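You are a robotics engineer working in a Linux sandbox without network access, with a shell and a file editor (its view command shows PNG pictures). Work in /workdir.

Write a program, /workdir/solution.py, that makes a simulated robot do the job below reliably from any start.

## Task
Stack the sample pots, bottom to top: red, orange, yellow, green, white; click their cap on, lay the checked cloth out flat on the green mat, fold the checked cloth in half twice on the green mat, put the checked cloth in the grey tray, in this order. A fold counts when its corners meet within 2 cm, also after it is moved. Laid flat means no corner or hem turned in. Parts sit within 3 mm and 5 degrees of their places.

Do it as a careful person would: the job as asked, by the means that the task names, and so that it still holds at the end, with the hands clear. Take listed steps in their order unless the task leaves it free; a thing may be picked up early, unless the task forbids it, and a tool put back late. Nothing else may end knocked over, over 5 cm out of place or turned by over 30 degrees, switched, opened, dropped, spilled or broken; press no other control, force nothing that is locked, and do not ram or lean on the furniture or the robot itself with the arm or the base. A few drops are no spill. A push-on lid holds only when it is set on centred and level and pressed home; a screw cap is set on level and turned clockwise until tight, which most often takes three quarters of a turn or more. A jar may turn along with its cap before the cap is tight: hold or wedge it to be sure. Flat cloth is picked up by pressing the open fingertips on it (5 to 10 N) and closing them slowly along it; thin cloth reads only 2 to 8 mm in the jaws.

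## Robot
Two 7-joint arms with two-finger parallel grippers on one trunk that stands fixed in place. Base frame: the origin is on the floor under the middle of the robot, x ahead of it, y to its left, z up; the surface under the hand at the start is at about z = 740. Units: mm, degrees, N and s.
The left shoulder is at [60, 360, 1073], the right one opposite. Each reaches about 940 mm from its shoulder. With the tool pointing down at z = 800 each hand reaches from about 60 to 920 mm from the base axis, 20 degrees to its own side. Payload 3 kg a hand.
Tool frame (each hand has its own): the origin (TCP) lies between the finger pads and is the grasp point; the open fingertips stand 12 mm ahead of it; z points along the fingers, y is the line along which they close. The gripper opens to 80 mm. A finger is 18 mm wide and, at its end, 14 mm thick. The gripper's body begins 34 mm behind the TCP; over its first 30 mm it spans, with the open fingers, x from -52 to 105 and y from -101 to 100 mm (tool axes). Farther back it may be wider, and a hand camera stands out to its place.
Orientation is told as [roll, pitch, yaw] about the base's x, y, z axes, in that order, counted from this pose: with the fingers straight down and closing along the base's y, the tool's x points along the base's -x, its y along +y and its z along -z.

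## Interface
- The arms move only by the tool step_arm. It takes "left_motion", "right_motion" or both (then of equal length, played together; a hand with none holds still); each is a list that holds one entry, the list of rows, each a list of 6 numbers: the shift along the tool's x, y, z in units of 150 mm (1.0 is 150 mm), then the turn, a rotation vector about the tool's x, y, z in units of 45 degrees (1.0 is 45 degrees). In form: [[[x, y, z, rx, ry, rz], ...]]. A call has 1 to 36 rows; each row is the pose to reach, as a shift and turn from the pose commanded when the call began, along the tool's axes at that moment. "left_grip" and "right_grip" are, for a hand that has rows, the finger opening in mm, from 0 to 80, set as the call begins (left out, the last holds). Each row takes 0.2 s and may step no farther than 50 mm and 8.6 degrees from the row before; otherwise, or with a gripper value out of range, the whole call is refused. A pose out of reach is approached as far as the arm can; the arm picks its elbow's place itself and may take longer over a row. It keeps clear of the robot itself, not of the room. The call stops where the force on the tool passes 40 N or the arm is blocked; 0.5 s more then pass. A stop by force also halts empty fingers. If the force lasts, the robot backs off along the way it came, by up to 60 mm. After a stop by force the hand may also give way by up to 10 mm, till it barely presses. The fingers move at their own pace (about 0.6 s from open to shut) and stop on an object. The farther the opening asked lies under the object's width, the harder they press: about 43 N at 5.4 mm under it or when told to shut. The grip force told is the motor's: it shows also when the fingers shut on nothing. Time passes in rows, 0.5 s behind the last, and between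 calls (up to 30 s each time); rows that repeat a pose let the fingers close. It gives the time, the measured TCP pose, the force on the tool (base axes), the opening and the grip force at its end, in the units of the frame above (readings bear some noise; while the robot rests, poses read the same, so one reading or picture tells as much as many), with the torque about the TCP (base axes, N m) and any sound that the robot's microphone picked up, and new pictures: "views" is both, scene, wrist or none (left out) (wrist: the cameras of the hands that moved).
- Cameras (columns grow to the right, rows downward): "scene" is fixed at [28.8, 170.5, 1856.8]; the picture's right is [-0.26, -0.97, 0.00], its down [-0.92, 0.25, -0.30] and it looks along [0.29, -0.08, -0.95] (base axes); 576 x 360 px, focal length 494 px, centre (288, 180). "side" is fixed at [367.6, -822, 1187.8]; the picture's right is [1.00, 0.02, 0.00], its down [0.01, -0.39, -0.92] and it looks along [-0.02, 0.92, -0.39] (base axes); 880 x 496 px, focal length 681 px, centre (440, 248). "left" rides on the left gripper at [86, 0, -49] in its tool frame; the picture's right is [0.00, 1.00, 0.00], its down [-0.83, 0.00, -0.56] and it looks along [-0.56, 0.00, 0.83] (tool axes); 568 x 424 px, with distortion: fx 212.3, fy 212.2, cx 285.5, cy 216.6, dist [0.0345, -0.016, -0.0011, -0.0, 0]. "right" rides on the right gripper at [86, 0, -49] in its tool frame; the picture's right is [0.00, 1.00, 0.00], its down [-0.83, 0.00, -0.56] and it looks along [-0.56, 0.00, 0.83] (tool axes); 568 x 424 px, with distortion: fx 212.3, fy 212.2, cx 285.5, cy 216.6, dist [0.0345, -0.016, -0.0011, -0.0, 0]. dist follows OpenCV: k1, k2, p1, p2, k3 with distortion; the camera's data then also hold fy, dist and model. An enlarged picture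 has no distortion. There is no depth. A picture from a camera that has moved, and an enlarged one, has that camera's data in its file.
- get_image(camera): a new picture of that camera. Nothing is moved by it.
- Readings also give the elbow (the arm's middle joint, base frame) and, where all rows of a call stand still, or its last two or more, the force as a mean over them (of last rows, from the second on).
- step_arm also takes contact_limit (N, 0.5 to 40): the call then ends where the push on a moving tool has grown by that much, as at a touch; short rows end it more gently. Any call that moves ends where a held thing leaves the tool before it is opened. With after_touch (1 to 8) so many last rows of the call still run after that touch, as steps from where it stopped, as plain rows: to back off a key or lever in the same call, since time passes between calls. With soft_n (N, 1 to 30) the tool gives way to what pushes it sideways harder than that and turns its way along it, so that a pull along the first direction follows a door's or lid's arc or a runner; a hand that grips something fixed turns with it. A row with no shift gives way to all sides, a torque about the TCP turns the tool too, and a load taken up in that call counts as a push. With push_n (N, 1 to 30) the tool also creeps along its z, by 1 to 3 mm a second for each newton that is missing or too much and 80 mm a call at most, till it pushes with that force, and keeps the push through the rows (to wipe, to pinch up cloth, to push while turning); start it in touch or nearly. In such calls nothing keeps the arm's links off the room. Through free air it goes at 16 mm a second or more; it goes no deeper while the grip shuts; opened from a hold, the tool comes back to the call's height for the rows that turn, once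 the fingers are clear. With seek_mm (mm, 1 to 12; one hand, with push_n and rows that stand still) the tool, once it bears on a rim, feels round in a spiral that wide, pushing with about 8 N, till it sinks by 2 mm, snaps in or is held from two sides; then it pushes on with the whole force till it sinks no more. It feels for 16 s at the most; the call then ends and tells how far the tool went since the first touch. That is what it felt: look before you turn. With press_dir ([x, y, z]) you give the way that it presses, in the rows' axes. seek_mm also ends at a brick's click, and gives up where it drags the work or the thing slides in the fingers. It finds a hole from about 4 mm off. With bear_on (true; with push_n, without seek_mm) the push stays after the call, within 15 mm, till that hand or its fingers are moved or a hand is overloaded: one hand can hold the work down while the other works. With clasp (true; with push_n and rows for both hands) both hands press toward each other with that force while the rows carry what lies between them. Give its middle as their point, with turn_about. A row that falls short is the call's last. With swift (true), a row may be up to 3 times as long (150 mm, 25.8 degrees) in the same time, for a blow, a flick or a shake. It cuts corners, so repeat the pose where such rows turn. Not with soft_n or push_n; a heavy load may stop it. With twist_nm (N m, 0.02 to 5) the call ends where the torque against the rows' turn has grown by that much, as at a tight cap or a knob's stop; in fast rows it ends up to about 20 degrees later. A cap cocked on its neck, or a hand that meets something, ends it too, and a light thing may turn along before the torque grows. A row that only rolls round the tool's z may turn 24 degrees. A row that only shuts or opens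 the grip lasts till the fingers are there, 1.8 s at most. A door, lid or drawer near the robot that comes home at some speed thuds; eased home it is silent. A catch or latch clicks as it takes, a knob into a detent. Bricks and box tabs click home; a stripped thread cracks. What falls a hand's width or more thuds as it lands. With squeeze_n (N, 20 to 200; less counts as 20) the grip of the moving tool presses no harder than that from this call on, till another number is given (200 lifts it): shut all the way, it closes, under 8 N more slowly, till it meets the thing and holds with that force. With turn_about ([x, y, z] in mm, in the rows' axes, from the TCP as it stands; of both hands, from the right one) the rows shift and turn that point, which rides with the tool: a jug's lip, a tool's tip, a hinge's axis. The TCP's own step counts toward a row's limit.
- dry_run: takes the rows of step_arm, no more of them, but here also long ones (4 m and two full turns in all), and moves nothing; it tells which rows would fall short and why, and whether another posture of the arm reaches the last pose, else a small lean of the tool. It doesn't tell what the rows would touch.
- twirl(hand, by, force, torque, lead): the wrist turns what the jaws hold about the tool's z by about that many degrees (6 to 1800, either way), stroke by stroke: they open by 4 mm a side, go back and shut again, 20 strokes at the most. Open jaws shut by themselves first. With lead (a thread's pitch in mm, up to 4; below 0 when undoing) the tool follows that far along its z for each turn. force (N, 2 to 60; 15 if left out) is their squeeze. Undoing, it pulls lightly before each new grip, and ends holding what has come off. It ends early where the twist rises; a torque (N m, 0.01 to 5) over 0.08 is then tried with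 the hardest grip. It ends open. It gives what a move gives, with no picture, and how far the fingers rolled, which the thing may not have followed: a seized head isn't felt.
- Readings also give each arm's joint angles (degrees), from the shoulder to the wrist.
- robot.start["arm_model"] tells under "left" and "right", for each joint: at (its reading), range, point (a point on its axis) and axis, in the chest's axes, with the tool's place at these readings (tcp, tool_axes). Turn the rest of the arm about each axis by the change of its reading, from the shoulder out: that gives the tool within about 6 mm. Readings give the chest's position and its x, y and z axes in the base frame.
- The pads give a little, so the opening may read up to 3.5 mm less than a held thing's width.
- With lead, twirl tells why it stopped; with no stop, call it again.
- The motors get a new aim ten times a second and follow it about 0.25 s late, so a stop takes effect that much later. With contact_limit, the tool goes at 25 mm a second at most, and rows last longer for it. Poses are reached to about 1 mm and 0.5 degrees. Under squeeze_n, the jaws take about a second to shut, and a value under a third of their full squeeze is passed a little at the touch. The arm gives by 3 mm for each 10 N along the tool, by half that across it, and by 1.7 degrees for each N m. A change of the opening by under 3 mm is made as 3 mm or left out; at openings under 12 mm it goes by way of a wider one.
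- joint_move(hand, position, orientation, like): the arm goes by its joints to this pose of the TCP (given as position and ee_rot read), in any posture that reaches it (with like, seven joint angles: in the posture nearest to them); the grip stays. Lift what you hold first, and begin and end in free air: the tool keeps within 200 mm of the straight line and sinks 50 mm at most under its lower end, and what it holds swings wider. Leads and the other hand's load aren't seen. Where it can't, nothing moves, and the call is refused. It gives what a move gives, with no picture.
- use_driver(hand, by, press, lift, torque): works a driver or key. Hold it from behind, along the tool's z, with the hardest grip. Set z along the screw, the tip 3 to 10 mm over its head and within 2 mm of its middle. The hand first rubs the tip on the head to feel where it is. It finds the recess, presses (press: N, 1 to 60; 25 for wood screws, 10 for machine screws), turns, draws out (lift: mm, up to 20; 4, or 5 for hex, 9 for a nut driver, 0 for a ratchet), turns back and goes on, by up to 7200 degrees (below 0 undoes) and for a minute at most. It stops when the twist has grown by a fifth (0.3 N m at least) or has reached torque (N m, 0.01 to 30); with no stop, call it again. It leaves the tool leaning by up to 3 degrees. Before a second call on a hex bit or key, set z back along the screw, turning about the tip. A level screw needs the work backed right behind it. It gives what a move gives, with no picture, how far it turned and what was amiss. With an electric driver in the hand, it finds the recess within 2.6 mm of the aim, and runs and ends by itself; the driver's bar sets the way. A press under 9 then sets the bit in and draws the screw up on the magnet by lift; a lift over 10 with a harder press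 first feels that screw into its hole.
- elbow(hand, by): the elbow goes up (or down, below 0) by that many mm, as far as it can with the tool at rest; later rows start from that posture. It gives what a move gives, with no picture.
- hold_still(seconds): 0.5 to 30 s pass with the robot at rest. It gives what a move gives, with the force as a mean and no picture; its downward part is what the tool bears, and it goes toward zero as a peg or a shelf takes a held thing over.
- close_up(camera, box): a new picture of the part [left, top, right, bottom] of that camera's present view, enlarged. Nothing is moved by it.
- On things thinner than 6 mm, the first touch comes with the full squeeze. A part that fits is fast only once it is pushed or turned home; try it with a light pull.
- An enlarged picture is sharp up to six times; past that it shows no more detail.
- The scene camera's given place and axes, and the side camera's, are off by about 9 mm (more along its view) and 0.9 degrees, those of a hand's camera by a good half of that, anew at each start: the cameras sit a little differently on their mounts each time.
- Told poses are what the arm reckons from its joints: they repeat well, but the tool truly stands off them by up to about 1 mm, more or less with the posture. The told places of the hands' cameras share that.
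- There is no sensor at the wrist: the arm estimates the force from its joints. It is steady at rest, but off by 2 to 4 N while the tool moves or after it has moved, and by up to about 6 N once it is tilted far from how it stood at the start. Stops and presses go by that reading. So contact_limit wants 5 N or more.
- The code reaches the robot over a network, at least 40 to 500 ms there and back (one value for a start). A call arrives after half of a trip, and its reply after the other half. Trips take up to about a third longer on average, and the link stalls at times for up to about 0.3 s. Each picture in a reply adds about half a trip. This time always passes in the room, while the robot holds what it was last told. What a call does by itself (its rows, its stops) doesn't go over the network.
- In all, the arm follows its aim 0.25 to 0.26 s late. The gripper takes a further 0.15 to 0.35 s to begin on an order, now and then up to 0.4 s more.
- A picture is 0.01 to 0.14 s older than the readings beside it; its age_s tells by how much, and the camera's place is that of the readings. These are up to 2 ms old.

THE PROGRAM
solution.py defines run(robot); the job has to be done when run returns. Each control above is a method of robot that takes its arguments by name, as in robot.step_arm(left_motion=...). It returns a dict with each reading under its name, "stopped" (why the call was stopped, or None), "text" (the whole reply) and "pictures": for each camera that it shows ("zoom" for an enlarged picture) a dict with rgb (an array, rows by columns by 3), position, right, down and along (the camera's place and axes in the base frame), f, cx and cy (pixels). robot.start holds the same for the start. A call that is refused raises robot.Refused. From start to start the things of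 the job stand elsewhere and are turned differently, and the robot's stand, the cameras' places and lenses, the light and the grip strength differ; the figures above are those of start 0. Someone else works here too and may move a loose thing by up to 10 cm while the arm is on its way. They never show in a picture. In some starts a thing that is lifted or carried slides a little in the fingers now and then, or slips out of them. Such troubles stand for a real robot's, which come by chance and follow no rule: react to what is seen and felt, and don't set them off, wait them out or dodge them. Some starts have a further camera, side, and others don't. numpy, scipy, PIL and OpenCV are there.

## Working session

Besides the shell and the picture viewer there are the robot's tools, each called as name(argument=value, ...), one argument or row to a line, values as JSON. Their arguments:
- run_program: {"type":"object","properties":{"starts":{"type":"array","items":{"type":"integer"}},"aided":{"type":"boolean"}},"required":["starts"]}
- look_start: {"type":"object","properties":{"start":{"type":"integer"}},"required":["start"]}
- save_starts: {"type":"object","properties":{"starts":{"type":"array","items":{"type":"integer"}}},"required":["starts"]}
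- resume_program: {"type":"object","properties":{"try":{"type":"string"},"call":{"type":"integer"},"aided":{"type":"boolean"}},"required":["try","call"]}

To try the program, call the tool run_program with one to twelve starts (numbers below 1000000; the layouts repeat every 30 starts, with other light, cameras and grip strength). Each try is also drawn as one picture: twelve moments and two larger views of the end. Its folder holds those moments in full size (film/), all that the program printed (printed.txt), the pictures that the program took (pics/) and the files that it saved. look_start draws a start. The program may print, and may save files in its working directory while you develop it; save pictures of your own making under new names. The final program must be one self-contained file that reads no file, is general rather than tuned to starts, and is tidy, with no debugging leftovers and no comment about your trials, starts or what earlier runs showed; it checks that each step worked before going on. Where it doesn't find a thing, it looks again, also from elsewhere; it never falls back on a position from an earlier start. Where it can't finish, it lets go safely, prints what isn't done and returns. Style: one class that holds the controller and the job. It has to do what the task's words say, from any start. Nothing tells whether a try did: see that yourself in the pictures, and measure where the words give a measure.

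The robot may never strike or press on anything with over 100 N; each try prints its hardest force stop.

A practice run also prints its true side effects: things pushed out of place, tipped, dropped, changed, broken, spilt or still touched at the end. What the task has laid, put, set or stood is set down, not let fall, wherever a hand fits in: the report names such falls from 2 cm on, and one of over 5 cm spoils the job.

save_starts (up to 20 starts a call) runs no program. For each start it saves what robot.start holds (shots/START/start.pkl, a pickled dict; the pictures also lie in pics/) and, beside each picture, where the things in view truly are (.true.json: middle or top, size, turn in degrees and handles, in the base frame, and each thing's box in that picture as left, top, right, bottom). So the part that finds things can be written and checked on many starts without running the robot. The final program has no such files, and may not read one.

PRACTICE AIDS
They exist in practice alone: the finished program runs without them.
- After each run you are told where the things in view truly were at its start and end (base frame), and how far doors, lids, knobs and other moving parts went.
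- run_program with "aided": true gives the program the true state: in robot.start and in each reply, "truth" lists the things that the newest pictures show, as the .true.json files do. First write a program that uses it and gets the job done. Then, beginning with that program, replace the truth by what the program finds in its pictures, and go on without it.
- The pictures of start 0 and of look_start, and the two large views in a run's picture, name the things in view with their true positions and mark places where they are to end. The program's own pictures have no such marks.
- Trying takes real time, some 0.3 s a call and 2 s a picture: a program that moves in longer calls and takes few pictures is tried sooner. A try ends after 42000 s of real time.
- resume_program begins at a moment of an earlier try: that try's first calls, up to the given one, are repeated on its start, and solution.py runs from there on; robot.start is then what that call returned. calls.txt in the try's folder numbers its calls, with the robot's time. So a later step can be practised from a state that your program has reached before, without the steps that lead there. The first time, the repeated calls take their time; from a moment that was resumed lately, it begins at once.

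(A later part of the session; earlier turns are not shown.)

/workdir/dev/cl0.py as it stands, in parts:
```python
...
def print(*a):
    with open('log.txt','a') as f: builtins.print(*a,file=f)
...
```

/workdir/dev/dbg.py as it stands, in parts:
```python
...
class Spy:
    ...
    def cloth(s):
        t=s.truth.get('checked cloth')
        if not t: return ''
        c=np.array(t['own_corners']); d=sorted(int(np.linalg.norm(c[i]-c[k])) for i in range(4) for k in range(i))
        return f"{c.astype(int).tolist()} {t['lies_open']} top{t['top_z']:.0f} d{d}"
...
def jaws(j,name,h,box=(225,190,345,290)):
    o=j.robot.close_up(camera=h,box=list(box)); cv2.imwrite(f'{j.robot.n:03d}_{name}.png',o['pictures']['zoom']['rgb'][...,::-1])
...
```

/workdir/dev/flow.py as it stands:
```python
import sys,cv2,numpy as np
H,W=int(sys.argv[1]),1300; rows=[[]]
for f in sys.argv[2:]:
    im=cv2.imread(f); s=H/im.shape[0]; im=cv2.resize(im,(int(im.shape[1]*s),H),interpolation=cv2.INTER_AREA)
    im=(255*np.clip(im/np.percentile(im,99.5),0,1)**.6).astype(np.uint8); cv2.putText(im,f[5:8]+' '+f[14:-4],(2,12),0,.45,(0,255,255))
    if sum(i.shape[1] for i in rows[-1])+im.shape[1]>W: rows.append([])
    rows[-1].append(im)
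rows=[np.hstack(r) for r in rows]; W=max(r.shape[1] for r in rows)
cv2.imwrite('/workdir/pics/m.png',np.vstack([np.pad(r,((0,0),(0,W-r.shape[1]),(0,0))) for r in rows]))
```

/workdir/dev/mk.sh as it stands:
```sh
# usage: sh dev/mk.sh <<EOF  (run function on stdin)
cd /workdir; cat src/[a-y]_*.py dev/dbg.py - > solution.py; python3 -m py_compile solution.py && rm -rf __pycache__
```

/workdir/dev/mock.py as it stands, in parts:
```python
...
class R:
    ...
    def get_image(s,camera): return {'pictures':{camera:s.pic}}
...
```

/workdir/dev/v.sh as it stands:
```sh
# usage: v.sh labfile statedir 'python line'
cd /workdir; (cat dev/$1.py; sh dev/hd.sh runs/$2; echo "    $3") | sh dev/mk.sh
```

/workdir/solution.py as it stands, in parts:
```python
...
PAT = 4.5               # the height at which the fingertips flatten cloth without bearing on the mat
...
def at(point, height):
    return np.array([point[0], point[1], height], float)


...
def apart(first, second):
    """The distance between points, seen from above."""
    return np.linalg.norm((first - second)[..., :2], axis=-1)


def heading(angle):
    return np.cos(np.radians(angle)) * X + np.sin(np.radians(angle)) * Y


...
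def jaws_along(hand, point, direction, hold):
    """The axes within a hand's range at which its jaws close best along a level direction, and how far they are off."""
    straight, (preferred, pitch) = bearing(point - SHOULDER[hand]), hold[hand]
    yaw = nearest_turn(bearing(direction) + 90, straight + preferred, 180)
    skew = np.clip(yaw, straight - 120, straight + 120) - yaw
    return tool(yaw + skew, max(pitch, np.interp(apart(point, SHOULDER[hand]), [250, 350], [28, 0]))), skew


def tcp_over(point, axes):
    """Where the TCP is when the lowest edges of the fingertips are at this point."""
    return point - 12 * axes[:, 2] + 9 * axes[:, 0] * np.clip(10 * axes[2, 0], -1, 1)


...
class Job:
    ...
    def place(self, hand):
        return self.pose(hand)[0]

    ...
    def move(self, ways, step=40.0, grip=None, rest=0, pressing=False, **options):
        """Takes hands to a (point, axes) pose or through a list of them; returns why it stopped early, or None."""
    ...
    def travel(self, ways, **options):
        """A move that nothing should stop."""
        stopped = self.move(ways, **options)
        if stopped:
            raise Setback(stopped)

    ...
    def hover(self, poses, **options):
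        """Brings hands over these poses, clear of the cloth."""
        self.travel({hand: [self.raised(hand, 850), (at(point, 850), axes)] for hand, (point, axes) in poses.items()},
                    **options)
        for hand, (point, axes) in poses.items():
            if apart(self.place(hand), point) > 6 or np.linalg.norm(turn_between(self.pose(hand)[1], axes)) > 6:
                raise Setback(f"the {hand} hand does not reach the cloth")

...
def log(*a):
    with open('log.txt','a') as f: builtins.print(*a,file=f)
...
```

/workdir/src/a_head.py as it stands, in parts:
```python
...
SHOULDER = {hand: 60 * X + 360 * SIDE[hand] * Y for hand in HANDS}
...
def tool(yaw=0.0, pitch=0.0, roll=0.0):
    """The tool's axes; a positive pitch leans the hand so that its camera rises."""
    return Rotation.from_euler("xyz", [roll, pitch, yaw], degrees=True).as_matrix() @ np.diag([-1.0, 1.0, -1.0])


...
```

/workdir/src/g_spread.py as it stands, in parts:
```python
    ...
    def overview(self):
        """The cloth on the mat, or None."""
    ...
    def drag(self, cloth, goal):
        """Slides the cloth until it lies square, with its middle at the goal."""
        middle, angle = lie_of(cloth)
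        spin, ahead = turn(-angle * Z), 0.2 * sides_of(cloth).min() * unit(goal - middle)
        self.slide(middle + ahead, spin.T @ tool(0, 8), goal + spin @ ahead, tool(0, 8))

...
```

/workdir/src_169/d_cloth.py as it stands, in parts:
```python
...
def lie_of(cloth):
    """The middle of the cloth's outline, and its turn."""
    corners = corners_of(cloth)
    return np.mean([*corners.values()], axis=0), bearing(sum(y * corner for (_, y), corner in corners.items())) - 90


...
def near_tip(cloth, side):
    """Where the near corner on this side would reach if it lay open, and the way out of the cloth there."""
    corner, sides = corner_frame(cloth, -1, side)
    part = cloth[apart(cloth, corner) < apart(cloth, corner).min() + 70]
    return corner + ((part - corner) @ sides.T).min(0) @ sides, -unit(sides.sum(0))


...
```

```bash
cd /workdir && grep -E -B1 "limit at|^R" runs/175_start3/log.txt | grep -v "^--" | sed 's/stopped in row 1 (left hand): the force on the tool passed its//' | cut -c1-130
```

```text
#55 58.7 unc<run l[311.2 450.  754.8] [ 0.  24.6 45.2] F9.2 o25.1 g0 j3=-12 
#56 59.8 unc<run l[312.5 448.3 755. ] [ 0.1 24.5 45.3] F3.5 o20.1 g0 j3=-12   limit at 51 N 
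#87 91.9 unc<run l[312.5 449.4 754.8] [ 0.  24.9 44.8] F8.5 o25.8 g0 j3=-12 
#88 92.9 unc<run l[313.1 448.9 754.9] [ 0.1 24.8 44.9] F0.3 o22.4 g0 j3=-12   limit at 40 N 
#89 93.7 unc<run l[313.4 448.5 754.8] [ 0.  24.7 44.9] F9.5 o21.7 g0 j3=-11 
#90 94.7 unc<run l[314.4 446.3 754.7] [ 0.  24.9 44.9] F1.1 o12.5 g0 j3=-11   limit at 42 N 
#111 116.9 unc<run l[311.5 449.8 755.1] [ 0.  24.9 45.1] F4.0 o25.8 g0 j3=-12 
#112 118.0 unc<run l[314.3 447.2 754.8] [ 0.  24.9 45.1] F-0.6 o19.8 g0 j3=-11   limit at 40 N 
#124 130.8 unc<run l[309.8 451.  755. ] [ 0.  24.7 45.1] F4.4 o31.5 g0 j3=-12 
R  base [ -7.9  15.5 -11.6 160.6  27.8  29.9  -1.8] [0.0, 24.7, 45.1] False False 6:.xxxxxxxxxxx 10:...x.x.xxxxx 15:.F.......x.x 2
#239 251.8 unc<run l[316.2 445.4 755. ] [ 0.  24.7 44.9] F8.4 o16.3 g0 j3=-11 
#240 252.7 unc<run l[316.6 445.5 755.1] [-0.3 25.  44.7] F0.8 o20.5 g0 j3=-11   limit at 40 N 
#248 261.3 unc<run l[311.1 450.4 755. ] [-0.1 24.6 45.1] F7.5 o30.8 g0 j3=-11 
R  small [ -7.9  15.5 -11.4 160.5  27.9  29.9  -1.7] [-0.1, 24.6, 45.1] False False 6:.xxxxxxxxxxx 10:...xx.x..x.. 15:............
#305 319.1 unc<run l[313.7 447.6 754.9] [ 0.  24.9 45. ] F11.7 o18.6 g0 j3=-11 
#306 320.2 unc<run l[315.  445.6 754.9] [ 0.1 24.9 45. ] F0.7 o12.5 g0 j3=-11   limit at 40 N 
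#311 326.0 unc<run l[312.9 449.1 755. ] [ 0.  24.6 45. ] F12.3 o27.4 g3 j3=-11 
#312 327.0 unc<run l[313.5 447.8 755.1] [ 0.1 24.4 45.1] F0.1 o22.8 g0 j3=-11   limit at 40 N 
#335 350.5 unc<run l[312.8 449.1 755. ] [ 0.  24.6 44.8] F8.8 o25.5 g0 j3=-11 
#336 351.6 unc<run l[313.5 447.9 754.9] [ 0.  24.6 44.8] F0.4 o20.5 g0 j3=-11   limit at 40 N 
#372 389.8 unc<run l[311.  450.2 755. ] [ 0.  24.7 45.1] F6.0 o31.5 g0 j3=-11 
R  sq20 [ -8.2  15.5 -11.1 160.4  27.6  29.9  -1.5] [0.0, 24.7, 45.1] False False 6:xxxxxxxxxxxx 10:..xx.x.xxx.x 15:..Fx.Fx....x 2
#395 414.5 unc<run l[309.  446.9 753.7] [ 0.  10.1 45. ] F13.0 o26.2 g0 j3=-0 
#396 415.6 unc<run l[310.3 445.3 753.8] [ 0.1 10.2 45.1] F-0.2 o20.1 g0 j3=-1   limit at 40 N 
#431 451.1 unc<run l[313.3 441.6 753.6] [ 0.   9.8 44.9] F14.4 o13.3 g0 j3=0 
#432 452.1 unc<run l[313.  441.9 753.7] [ 0.  10.3 44.8] F1.2 o32.3 g0 j3=-0   limit at 40 N 
#455 475.9 unc<run l[312.4 441.9 753.7] [ 0.   9.9 45.4] F8.8 o12.2 g0 j3=0 
#456 477.1 unc<run l[309.  445.5 754. ] [ 0.   9.8 44.9] F1.3 o28.1 g0 j3=0   limit at 87 N 
#463 484.3 unc<run l[312.  442.7 753.7] [-0.1  9.8 45.2] F11.4 o14.1 g2 j3=1 
#464 485.5 unc<run l[309.4 446.3 753.7] [-0.1  9.8 45.2] F0.4 o31.9 g0 j3=0   limit at 40 N 
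#487 509.7 unc<run l[313.3 442.7 753.6] [ 0.   9.6 45.2] F9.2 o11.8 g0 j3=1 
#488 510.9 unc<run l[312.8 444.3 753.6] [ 0.   9.4 45.1] F0.3 o28.9 g0 j3=1   limit at 40 N 
#495 518.1 unc<run l[313.2 442.3 753.7] [ 0.   9.5 44.9] F7.2 o12.2 g0 j3=1 
#496 519.1 unc<run l[311.  443.8 753.8] [ 0.  10.  44.8] F1.3 o20.5 g0 j3=0   limit at 72 N 
R  p10 [-10.4  14.2   0.  167.7  41.7   8.6  -7.3] [0.0, 10.0, 44.8] False False 6:xxxx.xxxxFxx 10:..xxxx.xxx.x 15:...F.x.xx... 22
#513 538.6 unc<run l[315.2 450.5 755.1] [ 0.  35.9 45.2] F12.5 o18.6 g0 j3=-14 
#514 539.5 unc<run l[316.4 449.5 755.1] [ 0.1 35.9 45.2] F0.8 o12.5 g0 j3=-14   limit at 40 N 
#620 650.1 unc<run l[312.7 452.5 755.2] [-0.1 35.8 44.7] F3.0 o31.2 g0 j3=-13 
R  p36 [ -9.4  19.9 -13.4 152.9  24.4  44.7  -1.8] [-0.1, 35.8, 44.7] False False 6:xxxxxxFxxxxx 10:...x...xx.xx 15:............ 2
#625 657.4 unc<run l[361.9 447.7 753.6] [ 0.   7.7 45. ] F5.7 o31.9 g0 j3=-3 
#626 658.4 unc<run l[363.3 446.7 753.6] [ 0.   7.7 44.9] F1.6 o25.8 g0 j3=-3   limit at 40 N 
#637 669.0 unc<run l[365.8 444.  753.5] [ 0.   8.4 45.1] F7.6 o19.4 g0 j3=-3 
#638 670.0 unc<run l[368.1 442.9 753.7] [ 0.   8.3 45.1] F0.3 o13.3 g0 j3=-3   limit at 40 N 
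#647 678.6 unc<run l[367.8 442.1 753.7] [ 0.1  8.1 45. ] F10.5 o12.2 g0 j3=-3 
#648 679.7 unc<run l[368.7 442.8 753.6] [ 0.   7.9 44.9] F0.3 o31.9 g0 j3=-3   limit at 40 N 
#717 752.8 unc<run l[365.1 444.9 753.6] [ 0.   8.  45.2] F10.0 o19.4 g0 j3=-3 
#718 753.8 unc<run l[367.9 443.2 753.5] [ 0.1  8.2 45.2] F1.0 o12.9 g0 j3=-3   limit at 40 N 
#744 781.1 unc<run l[361.1 447.6 753.6] [ 0.   7.9 45.1] F3.9 o31.9 g0 j3=-2 
R  far [ -7.9  16.7  -2.5 161.8  33.1   9.6   1.7] [0.0, 7.9, 45.1] False False 6:FxxxxxFxxxxF 10:..xx...xx.x. 15:............ 22:
```

```bash
cd /workdir && for s in 283 288 287 281; do grep -m1 -B3 -A8 "^DO u" runs/173_start$s/log.txt | cut -c1-190; done; cat dev/hd.sh; sh dev/hd.sh runs/173_start283; cat dev/lab_u.py | head -40
```

```text
#239 401.8 take_posture<untwist r[ 475.9 -189.6 1050.4] [0.2 0.  0.2] F-0.2 o39.9 g0 j3=18 
#240 405.6 overview<lay_by_hem l[ 558.   292.3 1129.3] [ 0.  24.1 -0.2] F1.6 o40.5 g0 j3=4 
cloth 1.025 [418 415 358 357] 0.995 [11, 10, 7] [[305, 64, 741], [649, 64, 741], [649, 469, 749], [305, 457, 757]] 0.99 top757 d[344, 344, 393, 405, 522, 531]
DO u [295.4 474.1 740. ]
#243 410.1 hover<uncurl l[365.6 401.5 849.6] [ 0.3 24.6 45.9] F2.5 o32.5 g0 j3=-5 
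#244 411.4 uncurl<lay_by_hem l[365.7 402.1 770. ] [ 0.2 24.7 45.9] F2.6 o32.5 g0 j3=-3 
#245 414.8 uncurl<lay_by_hem l[310.9 455.2 758.7] [ 0.2 24.7 45.9] F2.6 o32.5 g0 j3=-8 
#246 416.8 uncurl<lay_by_hem l[311.2 455.1 756.4] [ 0.2 24.6 45.9] F3.2 o32.5 g0 j3=-8  stopped in row 7 (left hand): 
#247 418.1 uncurl<lay_by_hem l[312.8 453.1 756.2] [-0.3 25.1 45.6] F6.8 o25.4 g0 j3=-8 
#248 419.3 uncurl<lay_by_hem l[314.3 451.  756. ] [-0.3 25.  45.6] F8.9 o19.5 g1 j3=-7 
#249 420.6 uncurl<lay_by_hem l[317.3 448.4 755.9] [-0.2 25.  45.7] F13.2 o12.6 g0 j3=-7 
#250 421.9 uncurl<lay_by_hem l[310.5 454.2 756.1] [-0.2 24.9 45.6] F5.7 o31.5 g0 j3=-8 
#244 446.5 take_posture<untwist r[ 477.4 -184.8 1050.2] [-0.1  0.2 -0.2] F-0.5 o39.8 g0 j3=18 
#245 449.6 overview<lay_by_hem l[ 559.   294.3 1130.2] [ 0.1 23.9  0.2] F-0.8 o40.0 g0 j3=5 
cloth 1.016 [421 406 356 357] 0.995 [11, 5, 4] [[650, 476, 746], [309, 458, 749], [302, 70, 744], [653, 65, 747]] 1.0 top749 d[341, 351, 388, 411, 522, 534]
DO u [292.4 472.9 740. ]
#248 453.9 hover<uncurl l[362.3 401.5 849.5] [-0.3 25.8 45.9] F-1.2 o32.0 g0 j3=-5 
#249 455.4 uncurl<lay_by_hem l[362.7 401.4 771. ] [-0.3 25.8 45.8] F-1.8 o32.0 g0 j3=-3 
#250 458.9 uncurl<lay_by_hem l[307.6 454.2 759.3] [-0.2 25.7 45.9] F-0.4 o32.0 g0 j3=-8 
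#251 460.9 uncurl<lay_by_hem l[307.9 454.2 756.4] [-0.3 25.7 45.8] F0.5 o32.0 g0 j3=-8 stopped in row 7 (left hand): 
#252 462.3 uncurl<lay_by_hem l[309.9 452.2 756.3] [ 0.2 25.8 46.5] F2.9 o25.9 g0 j3=-8 
#253 463.7 uncurl<lay_by_hem l[311.9 449.9 756.1] [ 0.1 25.8 46.5] F3.1 o19.8 g0 j3=-7 
#254 465.1 uncurl<lay_by_hem l[314.3 447.  756.2] [ 0.  25.8 46.4] F2.2 o11.9 g0 j3=-7 
#255 466.4 uncurl<lay_by_hem l[307.5 453.5 756.4] [ 0.4 25.8 46.7] F3.1 o31.8 g0 j3=-8 
#237 461.4 park<lay_by_hem r[ 475.  -238.1 1050.5] [0.1 0.  0. ] F-0.6 o40.0 g0 j3=41 
#238 465.4 overview<lay_by_hem l[ 558.6  243.5 1129.9] [-0.1 24.1  0.1] F-0.9 o39.8 g0 j3=12 
cloth 1.009 [425 404 350 362] 0.989 [9, 6, 5] [[665, 73, 743], [317, 70, 751], [292, 465, 744], [639, 487, 742]] 0.99 top751 d[347, 348, 395, 414, 526, 541]
DO u [286.6 468.5 740. ]
#241 471.1 hover<uncurl l[360.6 400.8 849.8] [ 0.  27.8 49. ] F-1.4 o31.8 g0 j3=-2 
#242 472.7 uncurl<lay_by_hem l[361.  400.7 770.7] [ 0.  27.9 48.9] F0.1 o31.8 g0 j3=-0 
#243 476.3 uncurl<lay_by_hem l[303.1 450.9 759.5] [ 0.  27.8 49. ] F-1.8 o31.8 g0 j3=-6 
#244 478.7 uncurl<lay_by_hem l[303.2 450.9 756.6] [ 0.  27.8 49. ] F-1.1 o31.8 g0 j3=-5 stopped in row 7 (left hand): 
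#245 480.4 uncurl<lay_by_hem l[306.1 449.  756.5] [ 0.1 27.7 49. ] F-1.6 o27.0 g0 j3=-5 
#246 481.9 uncurl<lay_by_hem l[307.9 446.5 756.4] [ 0.1 27.6 49. ] F0.5 o19.2 g0 j3=-5 
#247 483.6 uncurl<lay_by_hem l[310.4 444.5 756.2] [ 0.1 27.5 49. ] F1.9 o11.2 g1 j3=-4 
#248 485.2 uncurl<lay_by_hem l[303.5 450.4 756.4] [ 0.  27.4 48.8] F2.8 o32.2 g0 j3=-5 
#224 405.4 park<lay_by_hem r[ 476.7  -87.  1050.3] [ 0.3  0.1 -0.1] F-0.1 o40.0 g0 j3=28 
#225 409.0 overview<lay_by_hem l[ 557.   394.1 1129.7] [-0.2 24.  -0.2] F0.2 o39.6 g0 j3=8 
cloth 1.01 [421 407 358 351] 0.996 [13, 8, 6] [[302, 141, 747], [636, 152, 741], [648, 550, 742], [298, 536, 749]] 0.98 top752 d[334, 350, 395, 398, 511, 535]
DO u [290.5 546.2 740. ]
#228 413.4 hover<uncurl l[358.  474.4 849.4] [-0.1 15.1 46.4] F2.4 o31.7 g0 j3=-3 
#229 415.7 uncurl<lay_by_hem l[358.3 473.  769.3] [ 0.  15.  46.3] F2.0 o31.7 g0 j3=-1 
#230 419.2 uncurl<lay_by_hem l[303.4 526.  758.4] [ 0.  15.  46.3] F0.2 o31.7 g0 j3=-6 
#231 421.1 uncurl<lay_by_hem l[303.6 525.9 755.8] [ 0.  15.  46.3] F0.3 o31.7 g0 j3=-5 stopped in row 6 (left hand): 
#232 422.5 uncurl<lay_by_hem l[305.9 523.9 755.5] [-0.1 14.9 46.3] F5.0 o25.6 g0 j3=-5 
#233 424.2 uncurl<lay_by_hem l[308.1 522.1 755.6] [ 0.2 15.  46.5] F5.7 o20.3 g0 j3=-5 
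#234 425.7 uncurl<lay_by_hem l[311.5 519.4 755.3] [ 0.  14.9 46.5] F3.8 o13.1 g0 j3=-4 
#235 427.1 uncurl<lay_by_hem l[304.7 525.5 755.5] [-0.1 14.8 46.4] F4.0 o32.0 g0 j3=-5 
# usage: hd.sh run_dir : the first lines of run() for resuming it
echo 'def run(robot):'; echo '    j=Job(Spy(robot))'; grep STATE $1/log.txt | head -2 | sed 's/STATE/   /'
def run(robot):
    j=Job(Spy(robot))
    j.mat=np.array([496.26, 291.75, 740.0]); j.mount={h:np.array(v) for h,v in {'left': [1.45, 2.94, 9.422, -0.368, 0.224, 0.26], 'right': [4.18, -1.766, -6.097, 0.644, -0.58, -0.281]}.items()}
    j.tray=(np.array([572.3, -144.2, 770.0]),0,TRAY)
peek=lambda *a:0
def corners(j): return np.array(j.robot.truth['checked cloth']['own_corners'],float)
def look(j,name,pic=False):
    if pic: shot(j,name,np.array(j.robot.truth['checked cloth']['middle'],float),170,'scene')
    else: j.robot.get_image(camera='scene')
    q=corners(j)[j.o]; log('peek',name,(q[1:]-q[0]).T.round().astype(int).tolist(),'m',int(apart(q[:,None],q).max()),int(np.linalg.norm(q[:,None]-q,axis=-1).max()),(q.mean(0)-j.tray[0]).round()[:2],j.opening('right'))
def order(j):
    c=corners(j); top=int(c[:,2].argmax()); j.o=[top^1,top^2,top^3,top] if not j.flip else [top^3,top^2,top^1,top]
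def see(j,name):
    c=Job.cloth_in_tray0(j); cv2.imwrite(f'{j.robot.n:03d}_{name}.png',j.view['rgb'][...,::-1]); look(j,name); return c
def put(j,bite=60,creep=.6,roll=2.5,path=((220,72),(160,72),(130,72),(100,72),(70,62),(45,50),(0,0)),way=129,deep=88,step=8,flip=False):
    j.flip=flip; j.folds=2; cloth=j.overview(); order(j); look(j,'before'); j.park('left')
    cs=corners_of(cloth); inward=unit(cs[-1,1]-cs[1,-1])
    j.pinch({"right":(cs[1,-1],inward)},LAYING,bite,roll=roll,creep=creep); jaws(j,'pinch','right',(165,200,405,380)); look(j,'pinch')
    middle,angle,_=j.tray
    end=at(middle-deep*heading(angle+134),TABLE+TRAY_FLOOR+20)
    over=lambda *st:[(end+b*heading(angle+way)+h*Z,tool(angle+way-91)) for b,h in st]
    j.carry({"right":[j.shifted("right",15*inward+50*Z),j.shifted("right",80*Z)]},step=15); look(j,'lift')
    for st in path: j.carry({"right":over(st)},step=step); look(j,f'at{st[0]}')
    j.set_grip(["right"],34); j.move({"right":over((0,24),(-20,28),(-20,120))},step=10,grip=34)
    return see(j,'end')
def nudge(j,extra=0,dx=14):
    A=tool(0); q=corners(j)[j.o]; y=q[2,1]+14-extra; x=q[0,0]+dx; T=lambda y,h:(tcp_over(np.array([x,y,744+h]),A),A)
    y0=min(q[0,1]+19,j.tray[0][1]+116-14)
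    j.move({'right':[T(y0,70),T(y0,25)]},grip=0); j.move({'right':[T(y0,1),T(y,1),T(y0,1),T(y0,30)]},step=5); see(j,f'nudge{extra}')
def square(j,w=40,by=14,dx=25,depth=.7):
    A=tool(0); q=corners(j)[j.o]; p=np.array([q[0,0]+dx,q[0,1]-5-w/2,744]); P=(tcp_over(p,A),A)
    j.hover({'right':P},grip=w); z=j.press({'right':P},depth)['right'][0]
    for k in (1,2,3): j.move({'right':(z+by*k/6*Y,A)},grip=w-by*k/3,pressing=True)
    jaws(j,'sq','right',(165,200,405,380)); look(j,'sq'); see(j,'squared')
def rub(j,h,dx=30):
    A=tool(0); q=corners(j)[j.o]; T=lambda y,h:(tcp_over(np.array([q[3,0]+dx,q[3,1]+y,744+h]),A),A)
    j.move({'right':[T(-150,70),T(-150,25)]},grip=0); j.move({'right':[T(-150,h),T(-25,h),T(-25,30)]},step=8); see(j,f'rub{h}')
```

```bash
cd /workdir && cat > dev/lab_4.py <<'EOF'
SMALL=[*range(29,14,-3),*range(14,33,3)]
def unc(j,tag,opens=(26,20,13,32),pitch=None,depth=1.0,n=1):
    for k in range(n):
        if k==0:
            j.robot.get_image(camera='scene')
            tip,outward=np.array([295.4,474.1,740.]),heading(136)
        axes=jaws_along("left",tip,outward,{"left":(0,pitch or 0)})[0]
        def pose(inset,height): return tcp_over(tip-inset*outward+height*Z,axes),axes
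        j.hover({"left":pose(100,0)},grip=32,squeeze_n=200) if k==0 else j.travel({'left':pose(100,30)},grip=32)
        j.travel({"left":pose(100,16)},step=25)
        j.move({"left":[pose(95,6),pose(24,6),pose(24,PAT)]},step=7)
        j.move({"left":pose(24,-5)},step=0.7,contact_limit=5,pressing=True)
        height=j.place("left")[2]-pose(24,0)[0][2]-depth; s=[]
        for o in opens:
            r=j.move({"left":pose(40-o/2,height)},grip=o,pressing=True)
            m=re.search(r'limit at (\d+)',r or ''); s.append('F'+m.group(1) if m else '%.0f'%j.state['left_force'][2])
        j.move({"left":pose(24,30)}); j.robot.get_image(camera='left')
        c=np.array(j.robot.truth['checked cloth']['own_corners']); c=c[apart(c,tip).argmin()]
        log('R',tag,' '.join(s),c)
        tip=at(c,740)+9*outward
EOF
sh dev/v.sh lab_4 173_start283 "unc(j,'small',SMALL,n=6); unc(j,'base',n=6); unc(j,'p35small',SMALL,35,n=6); unc(j,'p35',pitch=35,n=6)"; tail -6 solution.py
```

```text
        tip=at(c,740)+9*outward
def run(robot):
    j=Job(Spy(robot))
    j.mat=np.array([496.26, 291.75, 740.0]); j.mount={h:np.array(v) for h,v in {'left': [1.45, 2.94, 9.422, -0.368, 0.224, 0.26], 'right': [4.18, -1.766, -6.097, 0.644, -0.58, -0.281]}.items()}
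    j.tray=(np.array([572.3, -144.2, 770.0]),0,TRAY)
    unc(j,'small',SMALL,n=6); unc(j,'base',n=6); unc(j,'p35small',SMALL,35,n=6); unc(j,'p35',pitch=35,n=6)
```

resume_program(
  try="173_start283",
  call=240,
  aided=true,
)

```text
start 283: the program ran to its end; ended at 873 s after 340 calls; force stops 10, the hardest at 59 N; side effects: none; picture: runs/176_start283/film.png
truly, at the start (base frame, mm): red sample pot middle [400.0, -21.0, 760.0], turned -39.0 degrees; orange sample pot middle [317.0, -235.0, 760.0], turned -104.0 degrees; yellow sample pot middle [407.0, -229.0, 760.0], turned -97.0 degrees; green sample pot middle [372.0, -146.0, 760.0], turned -90.0 degrees; white sample pot middle [297.0, -1.0, 760.0], turned -86.0 degrees; black pot cap middle [286.0, -140.0, 748.0], turned 157.0 degrees; checked cloth middle [414.0, 301.0, 761.0], its own corners [[395.0, 262.0, 741.0], [483.0, 210.0, 741.0], [353.0, 311.0, 741.0], [399.0, 489.0, 743.0]], 24% lying open; green mat top [498.0, 295.0, 740.0], turned -90.0 degrees; grey tray top [573.0, -145.0, 744.0], turned -90.0 degrees; grey tray middle [573.0, -145.0, 755.0], turned -90.0 degrees; yellow t-shirt middle [391.0, 745.0, 770.0], its own corners (two of the hem, then the upper outer ends) [[314.0, 766.0, 742.0], [380.0, 716.0, 744.0], [379.0, 659.0, 741.0], [336.0, 834.0, 741.0]], the middle of its top edge [490.0, 720.0, 749.0], 17% lying open
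truly, at the end (base frame, mm): red sample pot middle [753.0, -217.0, 760.0], turned -89.0 degrees; orange sample pot middle [753.0, -216.0, 794.0], turned -154.0 degrees; yellow sample pot middle [753.0, -216.0, 828.0], turned -148.0 degrees; green sample pot middle [752.0, -217.0, 862.0], turned -141.0 degrees; white sample pot middle [753.0, -217.0, 896.0], turned -136.0 degrees; black pot cap middle [753.0, -217.0, 919.0], turned 107.0 degrees; checked cloth middle [456.0, 292.0, 741.0], its own corners [[284.0, 86.0, 741.0], [628.0, 90.0, 741.0], [628.0, 494.0, 749.0], [281.0, 493.0, 742.0]], 99% lying open; green mat top [498.0, 295.0, 740.0], turned -90.0 degrees; grey tray top [573.0, -145.0, 744.0], turned -90.0 degrees; yellow t-shirt middle [391.0, 745.0, 770.0], its own corners (two of the hem, then the upper outer ends) [[314.0, 766.0, 742.0], [380.0, 716.0, 744.0], [379.0, 659.0, 741.0], [336.0, 834.0, 741.0]], the middle of its top edge [490.0, 720.0, 749.0], 17% lying open; grey tray middle [573.0, -145.0, 755.0], turned -90.0 degrees
```

```bash
cd /workdir; grep "^R" $(ls -d runs/* | tail -1)/log.txt | cut -c3-260
```

```text
small 9 5 4 9 6 3 9 5 6 7 7 7 [297. 471. 743.]
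small 9 8 6 7 7 10 8 7 8 7 7 7 [297. 470. 742.]
small 9 F57 3 5 4 11 4 6 6 7 6 7 [294. 472. 743.]
small 7 7 7 7 7 7 6 6 5 6 6 6 [298. 468. 741.]
small 16 4 1 F51 19 F46 16 4 4 4 32 17 [294. 473. 743.]
small 6 7 7 7 6 7 7 7 7 6 6 6 [299. 465. 741.]
base 4 5 3 8 [297. 470. 743.]
base 8 9 5 7 [298. 468. 741.]
base 6 F50 19 14 [294. 474. 742.]
base 6 4 9 5 [289. 477. 742.]
base F55 F53 F53 11 [284. 482. 743.]
base 13 9 7 7 [287. 477. 741.]
p35small 4 6 6 6 6 7 6 5 5 6 5 6 [285. 480. 747.]
p35small 2 4 18 F48 3 4 6 9 6 8 7 8 [284. 483. 744.]
p35small 5 6 6 6 6 8 8 8 7 7 6 7 [288. 478. 741.]
p35small 11 9 8 5 19 7 7 7 7 7 8 8 [285. 483. 743.]
p35small 5 4 5 5 4 4 4 4 5 5 5 5 [285. 484. 743.]
p35small 3 F47 7 7 7 7 6 6 7 6 6 6 [284. 484. 743.]
p35 6 6 5 6 [284. 484. 747.]
p35 11 3 6 6 [283. 485. 743.]
p35 8 7 7 5 [289. 480. 741.]
p35 11 8 8 7 [285. 486. 743.]
p35 10 6 3 7 [284. 488. 742.]
p35 6 7 6 6 [281. 493. 742.]
```

```bash
cd /workdir && cat > dev/lab_4.py <<'EOF'
SMALL=[*range(29,14,-3),*range(14,33,3)]
rng=np.random.default_rng(1)
def unc(j,tag,opens=(26,20,13,32),pitch=0,depth=1.0,n=1):
    for k in range(n):
        outward=heading(136); tip=getattr(j,'tip',np.array([295.4,474.1,740.]))
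        axes=tool(46,pitch)
        def pose(inset,height): return tcp_over(tip-inset*outward+height*Z,axes),axes
        if j.place('left')[2]>900: j.hover({"left":(pose(100,0)[0],tool(46,25))},grip=32,squeeze_n=200) 
        j.travel({'left':pose(100,30)},grip=32)
        j.travel({"left":pose(100,16)},step=25)
        j.move({"left":[pose(95,6),pose(24,6),pose(24,PAT)]},step=7); txt=j.state['text']; q=np.array(j.state['left_joint angles'])
        j.move({"left":pose(24,-5)},step=0.7,contact_limit=5,pressing=True)
        height=j.place("left")[2]-pose(24,0)[0][2]-depth; s=[]
        for o in opens:
            r=j.move({"left":pose(40-o/2,height)},grip=o,pressing=True)
            m=re.search(r'limit at (\d+)',r or ''); s.append('F'+m.group(1) if m else '%.0f'%j.state['left_force'][2])
        j.move({"left":pose(24,20)}); j.robot.get_image(camera='left')
        c=np.array(j.robot.truth['checked cloth']['own_corners']); c=c[apart(c,tip).argmin()]
        log('R',tag,' '.join(s),c,q[2:6],'reach' in txt,'meet' in txt)
        j.tip=at(c,740)+8*outward+at(rng.uniform(-3,3,2),0)
EOF
sh dev/v.sh lab_4 173_start283 "unc(j,'p0',(26,20,13,19,25,32),0,n=8); unc(j,'p4',(26,20,13,19,25,32),4,n=8)"
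```

```text
(no output)
```

resume_program(
  try="173_start283",
  call=240,
  aided=true,
)

```text
start 283: the program ran to its end; ended at 674 s after 193 calls; force stops 8, the hardest at 63 N; side effects: none; picture: runs/177_start283/film.png
truly, at the start (base frame, mm): red sample pot middle [400.0, -21.0, 760.0], turned -39.0 degrees; orange sample pot middle [317.0, -235.0, 760.0], turned -104.0 degrees; yellow sample pot middle [407.0, -229.0, 760.0], turned -97.0 degrees; green sample pot middle [372.0, -146.0, 760.0], turned -90.0 degrees; white sample pot middle [297.0, -1.0, 760.0], turned -86.0 degrees; black pot cap middle [286.0, -140.0, 748.0], turned 157.0 degrees; checked cloth middle [414.0, 301.0, 761.0], its own corners [[395.0, 262.0, 741.0], [483.0, 210.0, 741.0], [353.0, 311.0, 741.0], [399.0, 489.0, 743.0]], 24% lying open; green mat top [498.0, 295.0, 740.0], turned -90.0 degrees; grey tray top [573.0, -145.0, 744.0], turned -90.0 degrees; grey tray middle [573.0, -145.0, 755.0], turned -90.0 degrees; yellow t-shirt middle [391.0, 745.0, 770.0], its own corners (two of the hem, then the upper outer ends) [[314.0, 766.0, 742.0], [380.0, 716.0, 744.0], [379.0, 659.0, 741.0], [336.0, 834.0, 741.0]], the middle of its top edge [490.0, 720.0, 749.0], 17% lying open
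truly, at the end (base frame, mm): red sample pot middle [753.0, -217.0, 760.0], turned -89.0 degrees; orange sample pot middle [753.0, -216.0, 794.0], turned -154.0 degrees; yellow sample pot middle [753.0, -216.0, 828.0], turned -148.0 degrees; green sample pot middle [752.0, -217.0, 862.0], turned -141.0 degrees; white sample pot middle [753.0, -217.0, 896.0], turned -136.0 degrees; black pot cap middle [753.0, -217.0, 919.0], turned 107.0 degrees; checked cloth middle [475.0, 270.0, 741.0], its own corners [[303.0, 64.0, 741.0], [647.0, 67.0, 741.0], [647.0, 472.0, 749.0], [301.0, 468.0, 747.0]], 99% lying open; green mat top [498.0, 295.0, 740.0], turned -90.0 degrees; grey tray top [573.0, -145.0, 744.0], turned -90.0 degrees; yellow t-shirt middle [391.0, 745.0, 770.0], its own corners (two of the hem, then the upper outer ends) [[314.0, 766.0, 742.0], [380.0, 716.0, 744.0], [379.0, 659.0, 741.0], [336.0, 834.0, 741.0]], the middle of its top edge [490.0, 720.0, 749.0], 17% lying open; grey tray middle [573.0, -145.0, 755.0], turned -90.0 degrees
```

```bash
cd /workdir; grep "^R" $(ls -d runs/* | tail -1)/log.txt | cut -c3-260
```

```text
p0 6 14 18 10 6 6 [296. 471. 744.] [  7.1 173.7  11.2  -9.9] False False
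p0 3 4 4 8 7 8 [306. 464. 750.] [ 17.1 173.   28.   -9.7] False False
p0 4 4 10 4 3 4 [301. 468. 745.] [ 15.  172.2  28.4  -9.1] False False
p0 7 6 4 6 6 6 [300. 470. 745.] [ 15.7 173.1  25.7 -10.2] False False
p0 3 2 8 6 5 6 [300. 470. 745.] [ 14.2 172.7  25.   -9.4] False False
p0 10 F52 3 9 7 3 [297. 472. 745.] [ 13.2 173.2  23.3  -9.7] False False
p0 6 5 4 5 4 5 [299. 471. 744.] [ 12.9 173.4  21.2  -9. ] False False
p0 3 3 22 2 16 F63 [303. 465. 742.] [ 16.9 172.7  28.8  -9.2] False False
p4 7 F50 F50 4 3 4 [298. 467. 745.] [ 13.9 171.4  34.4  -2.5] False False
p4 10 F60 4 6 6 8 [295. 474. 745.] [ 16.4 172.8  29.3  -3.7] False False
p4 4 5 6 4 5 5 [297. 472. 744.] [ 13.7 173.   24.5  -3. ] False False
p4 4 6 23 F56 3 F54 [295. 473. 745.] [ 13.4 172.3  26.3  -3.2] False False
p4 5 7 6 6 5 5 [301. 468. 748.] [ 13.1 172.9  21.5  -2.8] False False
p4 4 50 F58 18 4 6 [296. 472. 745.] [ 10.7 172.   18.4  -2.5] False False
p4 7 4 12 4 6 3 [296. 471. 744.] [ 11.7 173.4  14.1  -3.3] False False
p4 4 4 5 4 5 5 [301. 468. 747.] [ 13.3 172.9  23.2  -3.2] False False
```

```bash
cd /workdir && python3 - <<'EOF'
import glob,re,numpy as np
for f in sorted(glob.glob('runs/169*/log.txt')+glob.glob('runs/173*/log.txt')):
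    last=None; flat=None; st=None; f1=None
    for l in open(f):
        m=re.search(r'(\[\[.*\]\])',l) if l.startswith(('cloth','intray')) else None
        if m:
            last=np.array(eval(m.group(1)))
            if st=='f2':
                st=None; mid=flat.mean(0); o=[int(np.argmax((flat-mid)[:,:2]@s)) for s in ((-1,1),(1,1),(-1,-1),(1,-1))]
                q=last[o]; m3=np.linalg.norm(q[:,None]-q,axis=-1).max(); m2=np.linalg.norm((q[:,None]-q)[...,:2],axis=-1).max()
                print(f'\n{f[5:17]} flat z',flat[o,2]-740,'f1 z',f1[o,2]-740,'f2 z',q[:,2]-740,'dx',q[:,0]-q[:,0].min(),'dy',q[:,1].max()-q[:,1],f'm {m2:.0f} {m3:.0f}',end='')
        if l.startswith('DO fold_first'): flat=last
        if l.startswith('DO fold_second'): st='f2'; f1=last
        if l.startswith('DONE'):
            q=last[o]; m3=np.linalg.norm(q[:,None]-q,axis=-1).max(); m2=np.linalg.norm((q[:,None]-q)[...,:2],axis=-1).max()
            print('  END z',q[:,2]-744,f'm {m2:.0f} {m3:.0f}',end='')
EOF
```

```text
169_start256 flat z [5 9 5 1] f1 z [12 11  4  1] f2 z [16  1  8  3] dx [11 10  1  0] dy [ 0  5 11  5] m 15 18  END z [15  1  7  3] m 11 15
169_start257 flat z [1 1 1 3] f1 z [8 4 6 1] f2 z [13  3 12  6] dx [11  9  2  0] dy [0 0 3 1] m 11 13  END z [12  3 12  6] m 9 11
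169_start258 flat z [5 4 2 1] f1 z [7 9 1 7] f2 z [13  1  4  4] dx [10 12  0  4] dy [5 0 5 2] m 13 13  END z [13  1  4  3] m 10 14
169_start259 flat z [5 8 1 3] f1 z [ 8 15  1  5] f2 z [15  1  8  1] dx [6 7 0 1] dy [4 0 5 4] m 9 15  END z [14  1  7  1] m 6 14
169_start270 flat z [1 5 5 5] f1 z [10  6  3  1] f2 z [1 2 1 1] dx [123  67  65   0] dy [ 0 68 26  3] m 123 123
169_start271 flat z [7 4 1 4] f1 z [ 9 14  1  6] f2 z [16  1  6  2] dx [11 12  0  4] dy [6 0 3 1] m 12 16  END z [20  1 11  4] m 12 21
169_start272 flat z [7 3 4 1] f1 z [10  7  2  2] f2 z [13  1  3  2] dx [34 42  0 37] dy [13  0 25  0] m 49 49
169_start273 flat z [ 2 15  1  2] f1 z [ 9 16  9  1] f2 z [18  1 21  2] dx [11 13  1  0] dy [ 7  0 16  1] m 20 28
169_start274 flat z [1 4 1 4] f1 z [ 3 10  1  2] f2 z [8 1 6 6] dx [ 7 13  0  5] dy [5 0 3 1] m 13 14  END z [8 1 8 6] m 13 13
169_start277 flat z [8 1 1 5] f1 z [11 10  4  3] f2 z [18  1 13  8] dx [15 12  0  2] dy [5 0 6 4] m 15 18  END z [19  1 12  7] m 12 19
169_start278 flat z [3 6 2 1] f1 z [5 9 4 7] f2 z [12  1  7  1] dx [9 9 0 3] dy [3 0 8 3] m 12 13  END z [12  1  7  1] m 9 13
173_start276 flat z [3 1 2 5] f1 z [11  3  4  1] f2 z [20  1  7  7] dx [ 3 12  0  2] dy [ 4  0 14  0] m 18 21
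173_start276 flat z [5 2 1 1] f1 z [17  6  5  1] f2 z [21  1 18  4] dx [18 13  2  0] dy [2 1 9 0] m 18 25  END z [19  3 15  6] m 17 21
173_start279 flat z [2 3 1 5] f1 z [ 5 13  5  3] f2 z [11  1 10  7] dx [10 13  0  5] dy [3 0 4 3] m 14 16  END z [10  1 10  7] m 10 13
173_start279 flat z [4 2 1 4] f1 z [ 5 12  5  6] f2 z [14  1 12  8] dx [ 9 11  0  6] dy [3 0 3 0] m 11 16  END z [11  1 11  8] m 9 13
173_start280 flat z [6 8 1 1] f1 z [ 7 17  1  4] f2 z [8 1 2 3] dx [35 27 27  0] dy [ 0  8  1 28] m 45 45
173_start281 flat z [2 7 5 1] f1 z [ 9 10  3  6] f2 z [15  1  8  2] dx [12 21  0  4] dy [13  0 16  2] m 26 27
173_start281 flat z [1 1 5 2] f1 z [ 5 12  4  3] f2 z [1 1 1 2] dx [14 43  0 32] dy [ 0 73 42 80] m 82 82
173_start282 flat z [2 2 1 7] f1 z [4 8 1 1] f2 z [6 1 3 7] dx [39 11 26  0] dy [ 0 20  1 35] m 52 52
173_start283 flat z [3 9 1 1] f1 z [ 5 15  1 10] f2 z [10  1  4  1] dx [ 7 11  0  5] dy [3 0 4 0] m 12 12  END z [11  1  5  1] m 9 11
173_start283 flat z [3 5 1 1] f1 z [ 5 11  1 12] f2 z [10  1  5  1] dx [12 12  0  4] dy [0 2 1 1] m 12 13  END z [11  1  5  1] m 11 13
173_start284 flat z [7 3 5 1] f1 z [18  6  6  7] f2 z [28  6 15  6] dx [13 14  0  0] dy [16  2 15  0] m 21 30
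173_start285 flat z [3 1 1 1] f1 z [15  3  4  1] f2 z [16  1  7  3] dx [16 11  0  3] dy [ 0  3 12  5] m 20 22  END z [13  1  8  3] m 16 17
173_start285 flat z [1 1 1 1] f1 z [8 3 6 1] f2 z [10  7 14  5] dx [ 8 12  1  0] dy [ 0  7 19  9] m 20 21  END z [ 9  5 12  5] m 16 16
173_start286 flat z [4 4 5 1] f1 z [ 8 11  1  4] f2 z [19  1  6  2] dx [ 7 11  0  8] dy [5 2 3 0] m 11 19  END z [18  1  6  3] m 9 17
173_start287 flat z [2 2 5 3] f1 z [15  4  4  1] f2 z [19  1  9  4] dx [12 12  0  0] dy [ 0  3 11  3] m 16 19  END z [14  1  6  2] m 15 16
173_start288 flat z [8 6 1 1] f1 z [10 14  1  8] f2 z [16  1  5  3] dx [ 9 11  0  2] dy [11  0  5  2] m 12 19  END z [14  1  4  3] m 10 16
173_start288 flat z [5 1 1 1] f1 z [17  6  4  5] f2 z [23  5 10  1] dx [33 23 32  0] dy [ 0 17  5 22] m 40 45
173_start289 flat z [12  2  9  4] f1 z [16  2  1  1] f2 z [19  1  4  3] dx [14 13  0  4] dy [12  0  4  4] m 16 22  END z [16  2  5  4] m 11 16
173_start289 flat z [2 1 6 1] f1 z [10  3  1  6] f2 z [1 1 1 6] dx [69 24 68  0] dy [  0 170  15 134] m 176 176
```

```bash
cd /workdir && cat > dev/lab_4.py <<'EOF'
rng=np.random.default_rng(1)
def unc(j,tag,opens=(26,20,13,32),depth=None,n=1):
    for k in range(n):
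        outward=heading(136); tip=j.tip
        axes=jaws_along("left",tip,outward,{"left":(0,0)})[0]
        def pose(inset,height): return tcp_over(tip-inset*outward+height*Z,axes),axes
        if j.place('left')[2]>900: j.hover({"left":pose(100,0)},grip=32,squeeze_n=200) 
        j.travel({'left':[pose(100,30),pose(100,16)]},grip=32)
        j.move({"left":[pose(95,6),pose(24,6),pose(24,PAT)]},step=7); txt=j.state['text']; q=np.array(j.state['left_joint angles'])
        j.move({"left":pose(24,-5)},step=0.7,contact_limit=5,pressing=True)
        height=j.place("left")[2]-pose(24,0)[0][2]-(depth or np.interp(apart(tip, SHOULDER["left"]), [270, 400], [1, 1.5])); s=[]
        for o in opens:
            r=j.move({"left":pose(40-o/2,height)},grip=o,pressing=True)
            m=re.search(r'limit at (\d+)',r or ''); s.append('F'+m.group(1) if m else '%.0f'%j.state['left_force'][2])
            if k<2 and o==13: jaws(j,'r','left',(205,200,365,330))
        j.move({"left":pose(24,20)}); j.robot.get_image(camera='left')
        c=np.array(j.robot.truth['checked cloth']['own_corners']); c=c[apart(c,tip).argmin()]
        log('R',tag,' '.join(s),tip,c,q[2:6],'reach' in txt,'meet' in txt)
        j.tip=at(c,740)+8*outward+at(rng.uniform(-3,3,2),0)
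def away(j,by):
    c=j.overview(); j.drag(c,lie_of(c)[0]+at(by,0)); c=j.overview(); j.tip=near_tip(c,1)[0]; log('R',j.robot.cloth())
EOF
sh dev/v.sh lab_4 173_start283 "away(j,(60,40)); unc(j,'far',n=10)"
```

```text
(no output)
```

resume_program(
  try="173_start283",
  call=240,
  aided=true,
)

```text
start 283: the program ran to its end; ended at 552 s after 104 calls; force stops 0; side effects: none; picture: runs/178_start283/film.png
truly, at the start (base frame, mm): red sample pot middle [400.0, -21.0, 760.0], turned -39.0 degrees; orange sample pot middle [317.0, -235.0, 760.0], turned -104.0 degrees; yellow sample pot middle [407.0, -229.0, 760.0], turned -97.0 degrees; green sample pot middle [372.0, -146.0, 760.0], turned -90.0 degrees; white sample pot middle [297.0, -1.0, 760.0], turned -86.0 degrees; black pot cap middle [286.0, -140.0, 748.0], turned 157.0 degrees; checked cloth middle [414.0, 301.0, 761.0], its own corners [[395.0, 262.0, 741.0], [483.0, 210.0, 741.0], [353.0, 311.0, 741.0], [399.0, 489.0, 743.0]], 24% lying open; green mat top [498.0, 295.0, 740.0], turned -90.0 degrees; grey tray top [573.0, -145.0, 744.0], turned -90.0 degrees; grey tray middle [573.0, -145.0, 755.0], turned -90.0 degrees; yellow t-shirt middle [391.0, 745.0, 770.0], its own corners (two of the hem, then the upper outer ends) [[314.0, 766.0, 742.0], [380.0, 716.0, 744.0], [379.0, 659.0, 741.0], [336.0, 834.0, 741.0]], the middle of its top edge [490.0, 720.0, 749.0], 17% lying open
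truly, at the end (base frame, mm): red sample pot middle [753.0, -217.0, 760.0], turned -89.0 degrees; orange sample pot middle [753.0, -216.0, 794.0], turned -154.0 degrees; yellow sample pot middle [753.0, -216.0, 828.0], turned -148.0 degrees; green sample pot middle [752.0, -217.0, 862.0], turned -141.0 degrees; white sample pot middle [753.0, -217.0, 896.0], turned -136.0 degrees; black pot cap middle [753.0, -217.0, 919.0], turned 107.0 degrees; checked cloth middle [521.0, 322.0, 741.0], its own corners [[346.0, 118.0, 741.0], [690.0, 118.0, 741.0], [696.0, 522.0, 749.0], [351.0, 522.0, 743.0]], 100% lying open; green mat top [498.0, 295.0, 740.0], turned -90.0 degrees; grey tray top [573.0, -145.0, 744.0], turned -90.0 degrees; yellow t-shirt middle [391.0, 745.0, 770.0], its own corners (two of the hem, then the upper outer ends) [[314.0, 766.0, 742.0], [380.0, 716.0, 744.0], [379.0, 659.0, 741.0], [336.0, 834.0, 741.0]], the middle of its top edge [490.0, 720.0, 749.0], 17% lying open; grey tray middle [573.0, -145.0, 755.0], turned -90.0 degrees
```

```bash
cd /workdir; grep "^R" $(ls -d runs/* | tail -1)/log.txt | cut -c3-260
```

```text
[[358, 105, 741], [698, 101, 741], [710, 506, 749], [366, 499, 756]] 0.99 top756 d[340, 344, 394, 405, 518, 533]
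far 7 10 3 5 [356.3 515.7 740. ] [358. 513. 744.] [  1.8 161.1  15.6   5.8] False False
far 9 20 2 3 [352.3 521.3 740. ] [365. 508. 743.] [  1.  161.5  14.5   5.8] False False
far 7 6 6 5 [357.1 516.2 740. ] [361. 512. 744.] [  1.6 161.   13.4   5.9] False False
far 5 5 5 4 [354.1 517.1 740. ] [359. 515. 743.] [  1.1 161.4  12.4   6.1] False False
far 6 5 4 5 [355.2 520.  740. ] [358. 516. 744.] [  1.7 161.1  11.7   5.6] False False
far 22 3 3 14 [352.5 518.7 740. ] [356. 518. 744.] [  2.4 161.5  11.8   6. ] False False
far 4 8 5 5 [351.8 523.8 740. ] [353. 519. 742.] [  1.8 161.3  10.4   5.8] False False
far 4 7 5 5 [346.2 526.3 740. ] [353. 521. 743.] [  2.8 161.7  10.6   6.9] False False
far 4 5 6 5 [346.1 526.3 740. ] [351. 522. 744.] [  3.  161.8  10.    6.5] False False
far 3 4 4 11 [343. 527. 740.] [351. 522. 743.] [  3.3 161.9   9.7   7.9] False False
```

```bash
cd /workdir && python3 dev/flow.py 330 runs/178_start283/0*_r.png; cat dev/lab_0.py | head -60; ls -t dev/lab_* | head -20; grep -l "uncurl" dev/lab_*
```

```text
dev/lab_4.py
dev/lab_f2.py
dev/lab_3.py
dev/lab_2.py
dev/lab_p.py
dev/lab_u.py
dev/lab_c.py
dev/lab_t.py
dev/lab_k.py
dev/lab_j.py
dev/lab_n.py
dev/lab_i.py
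dev/lab_h.py
dev/lab_g.py
dev/lab_0.py
dev/lab_f.py
dev/lab_e.py
dev/lab_j.py
```

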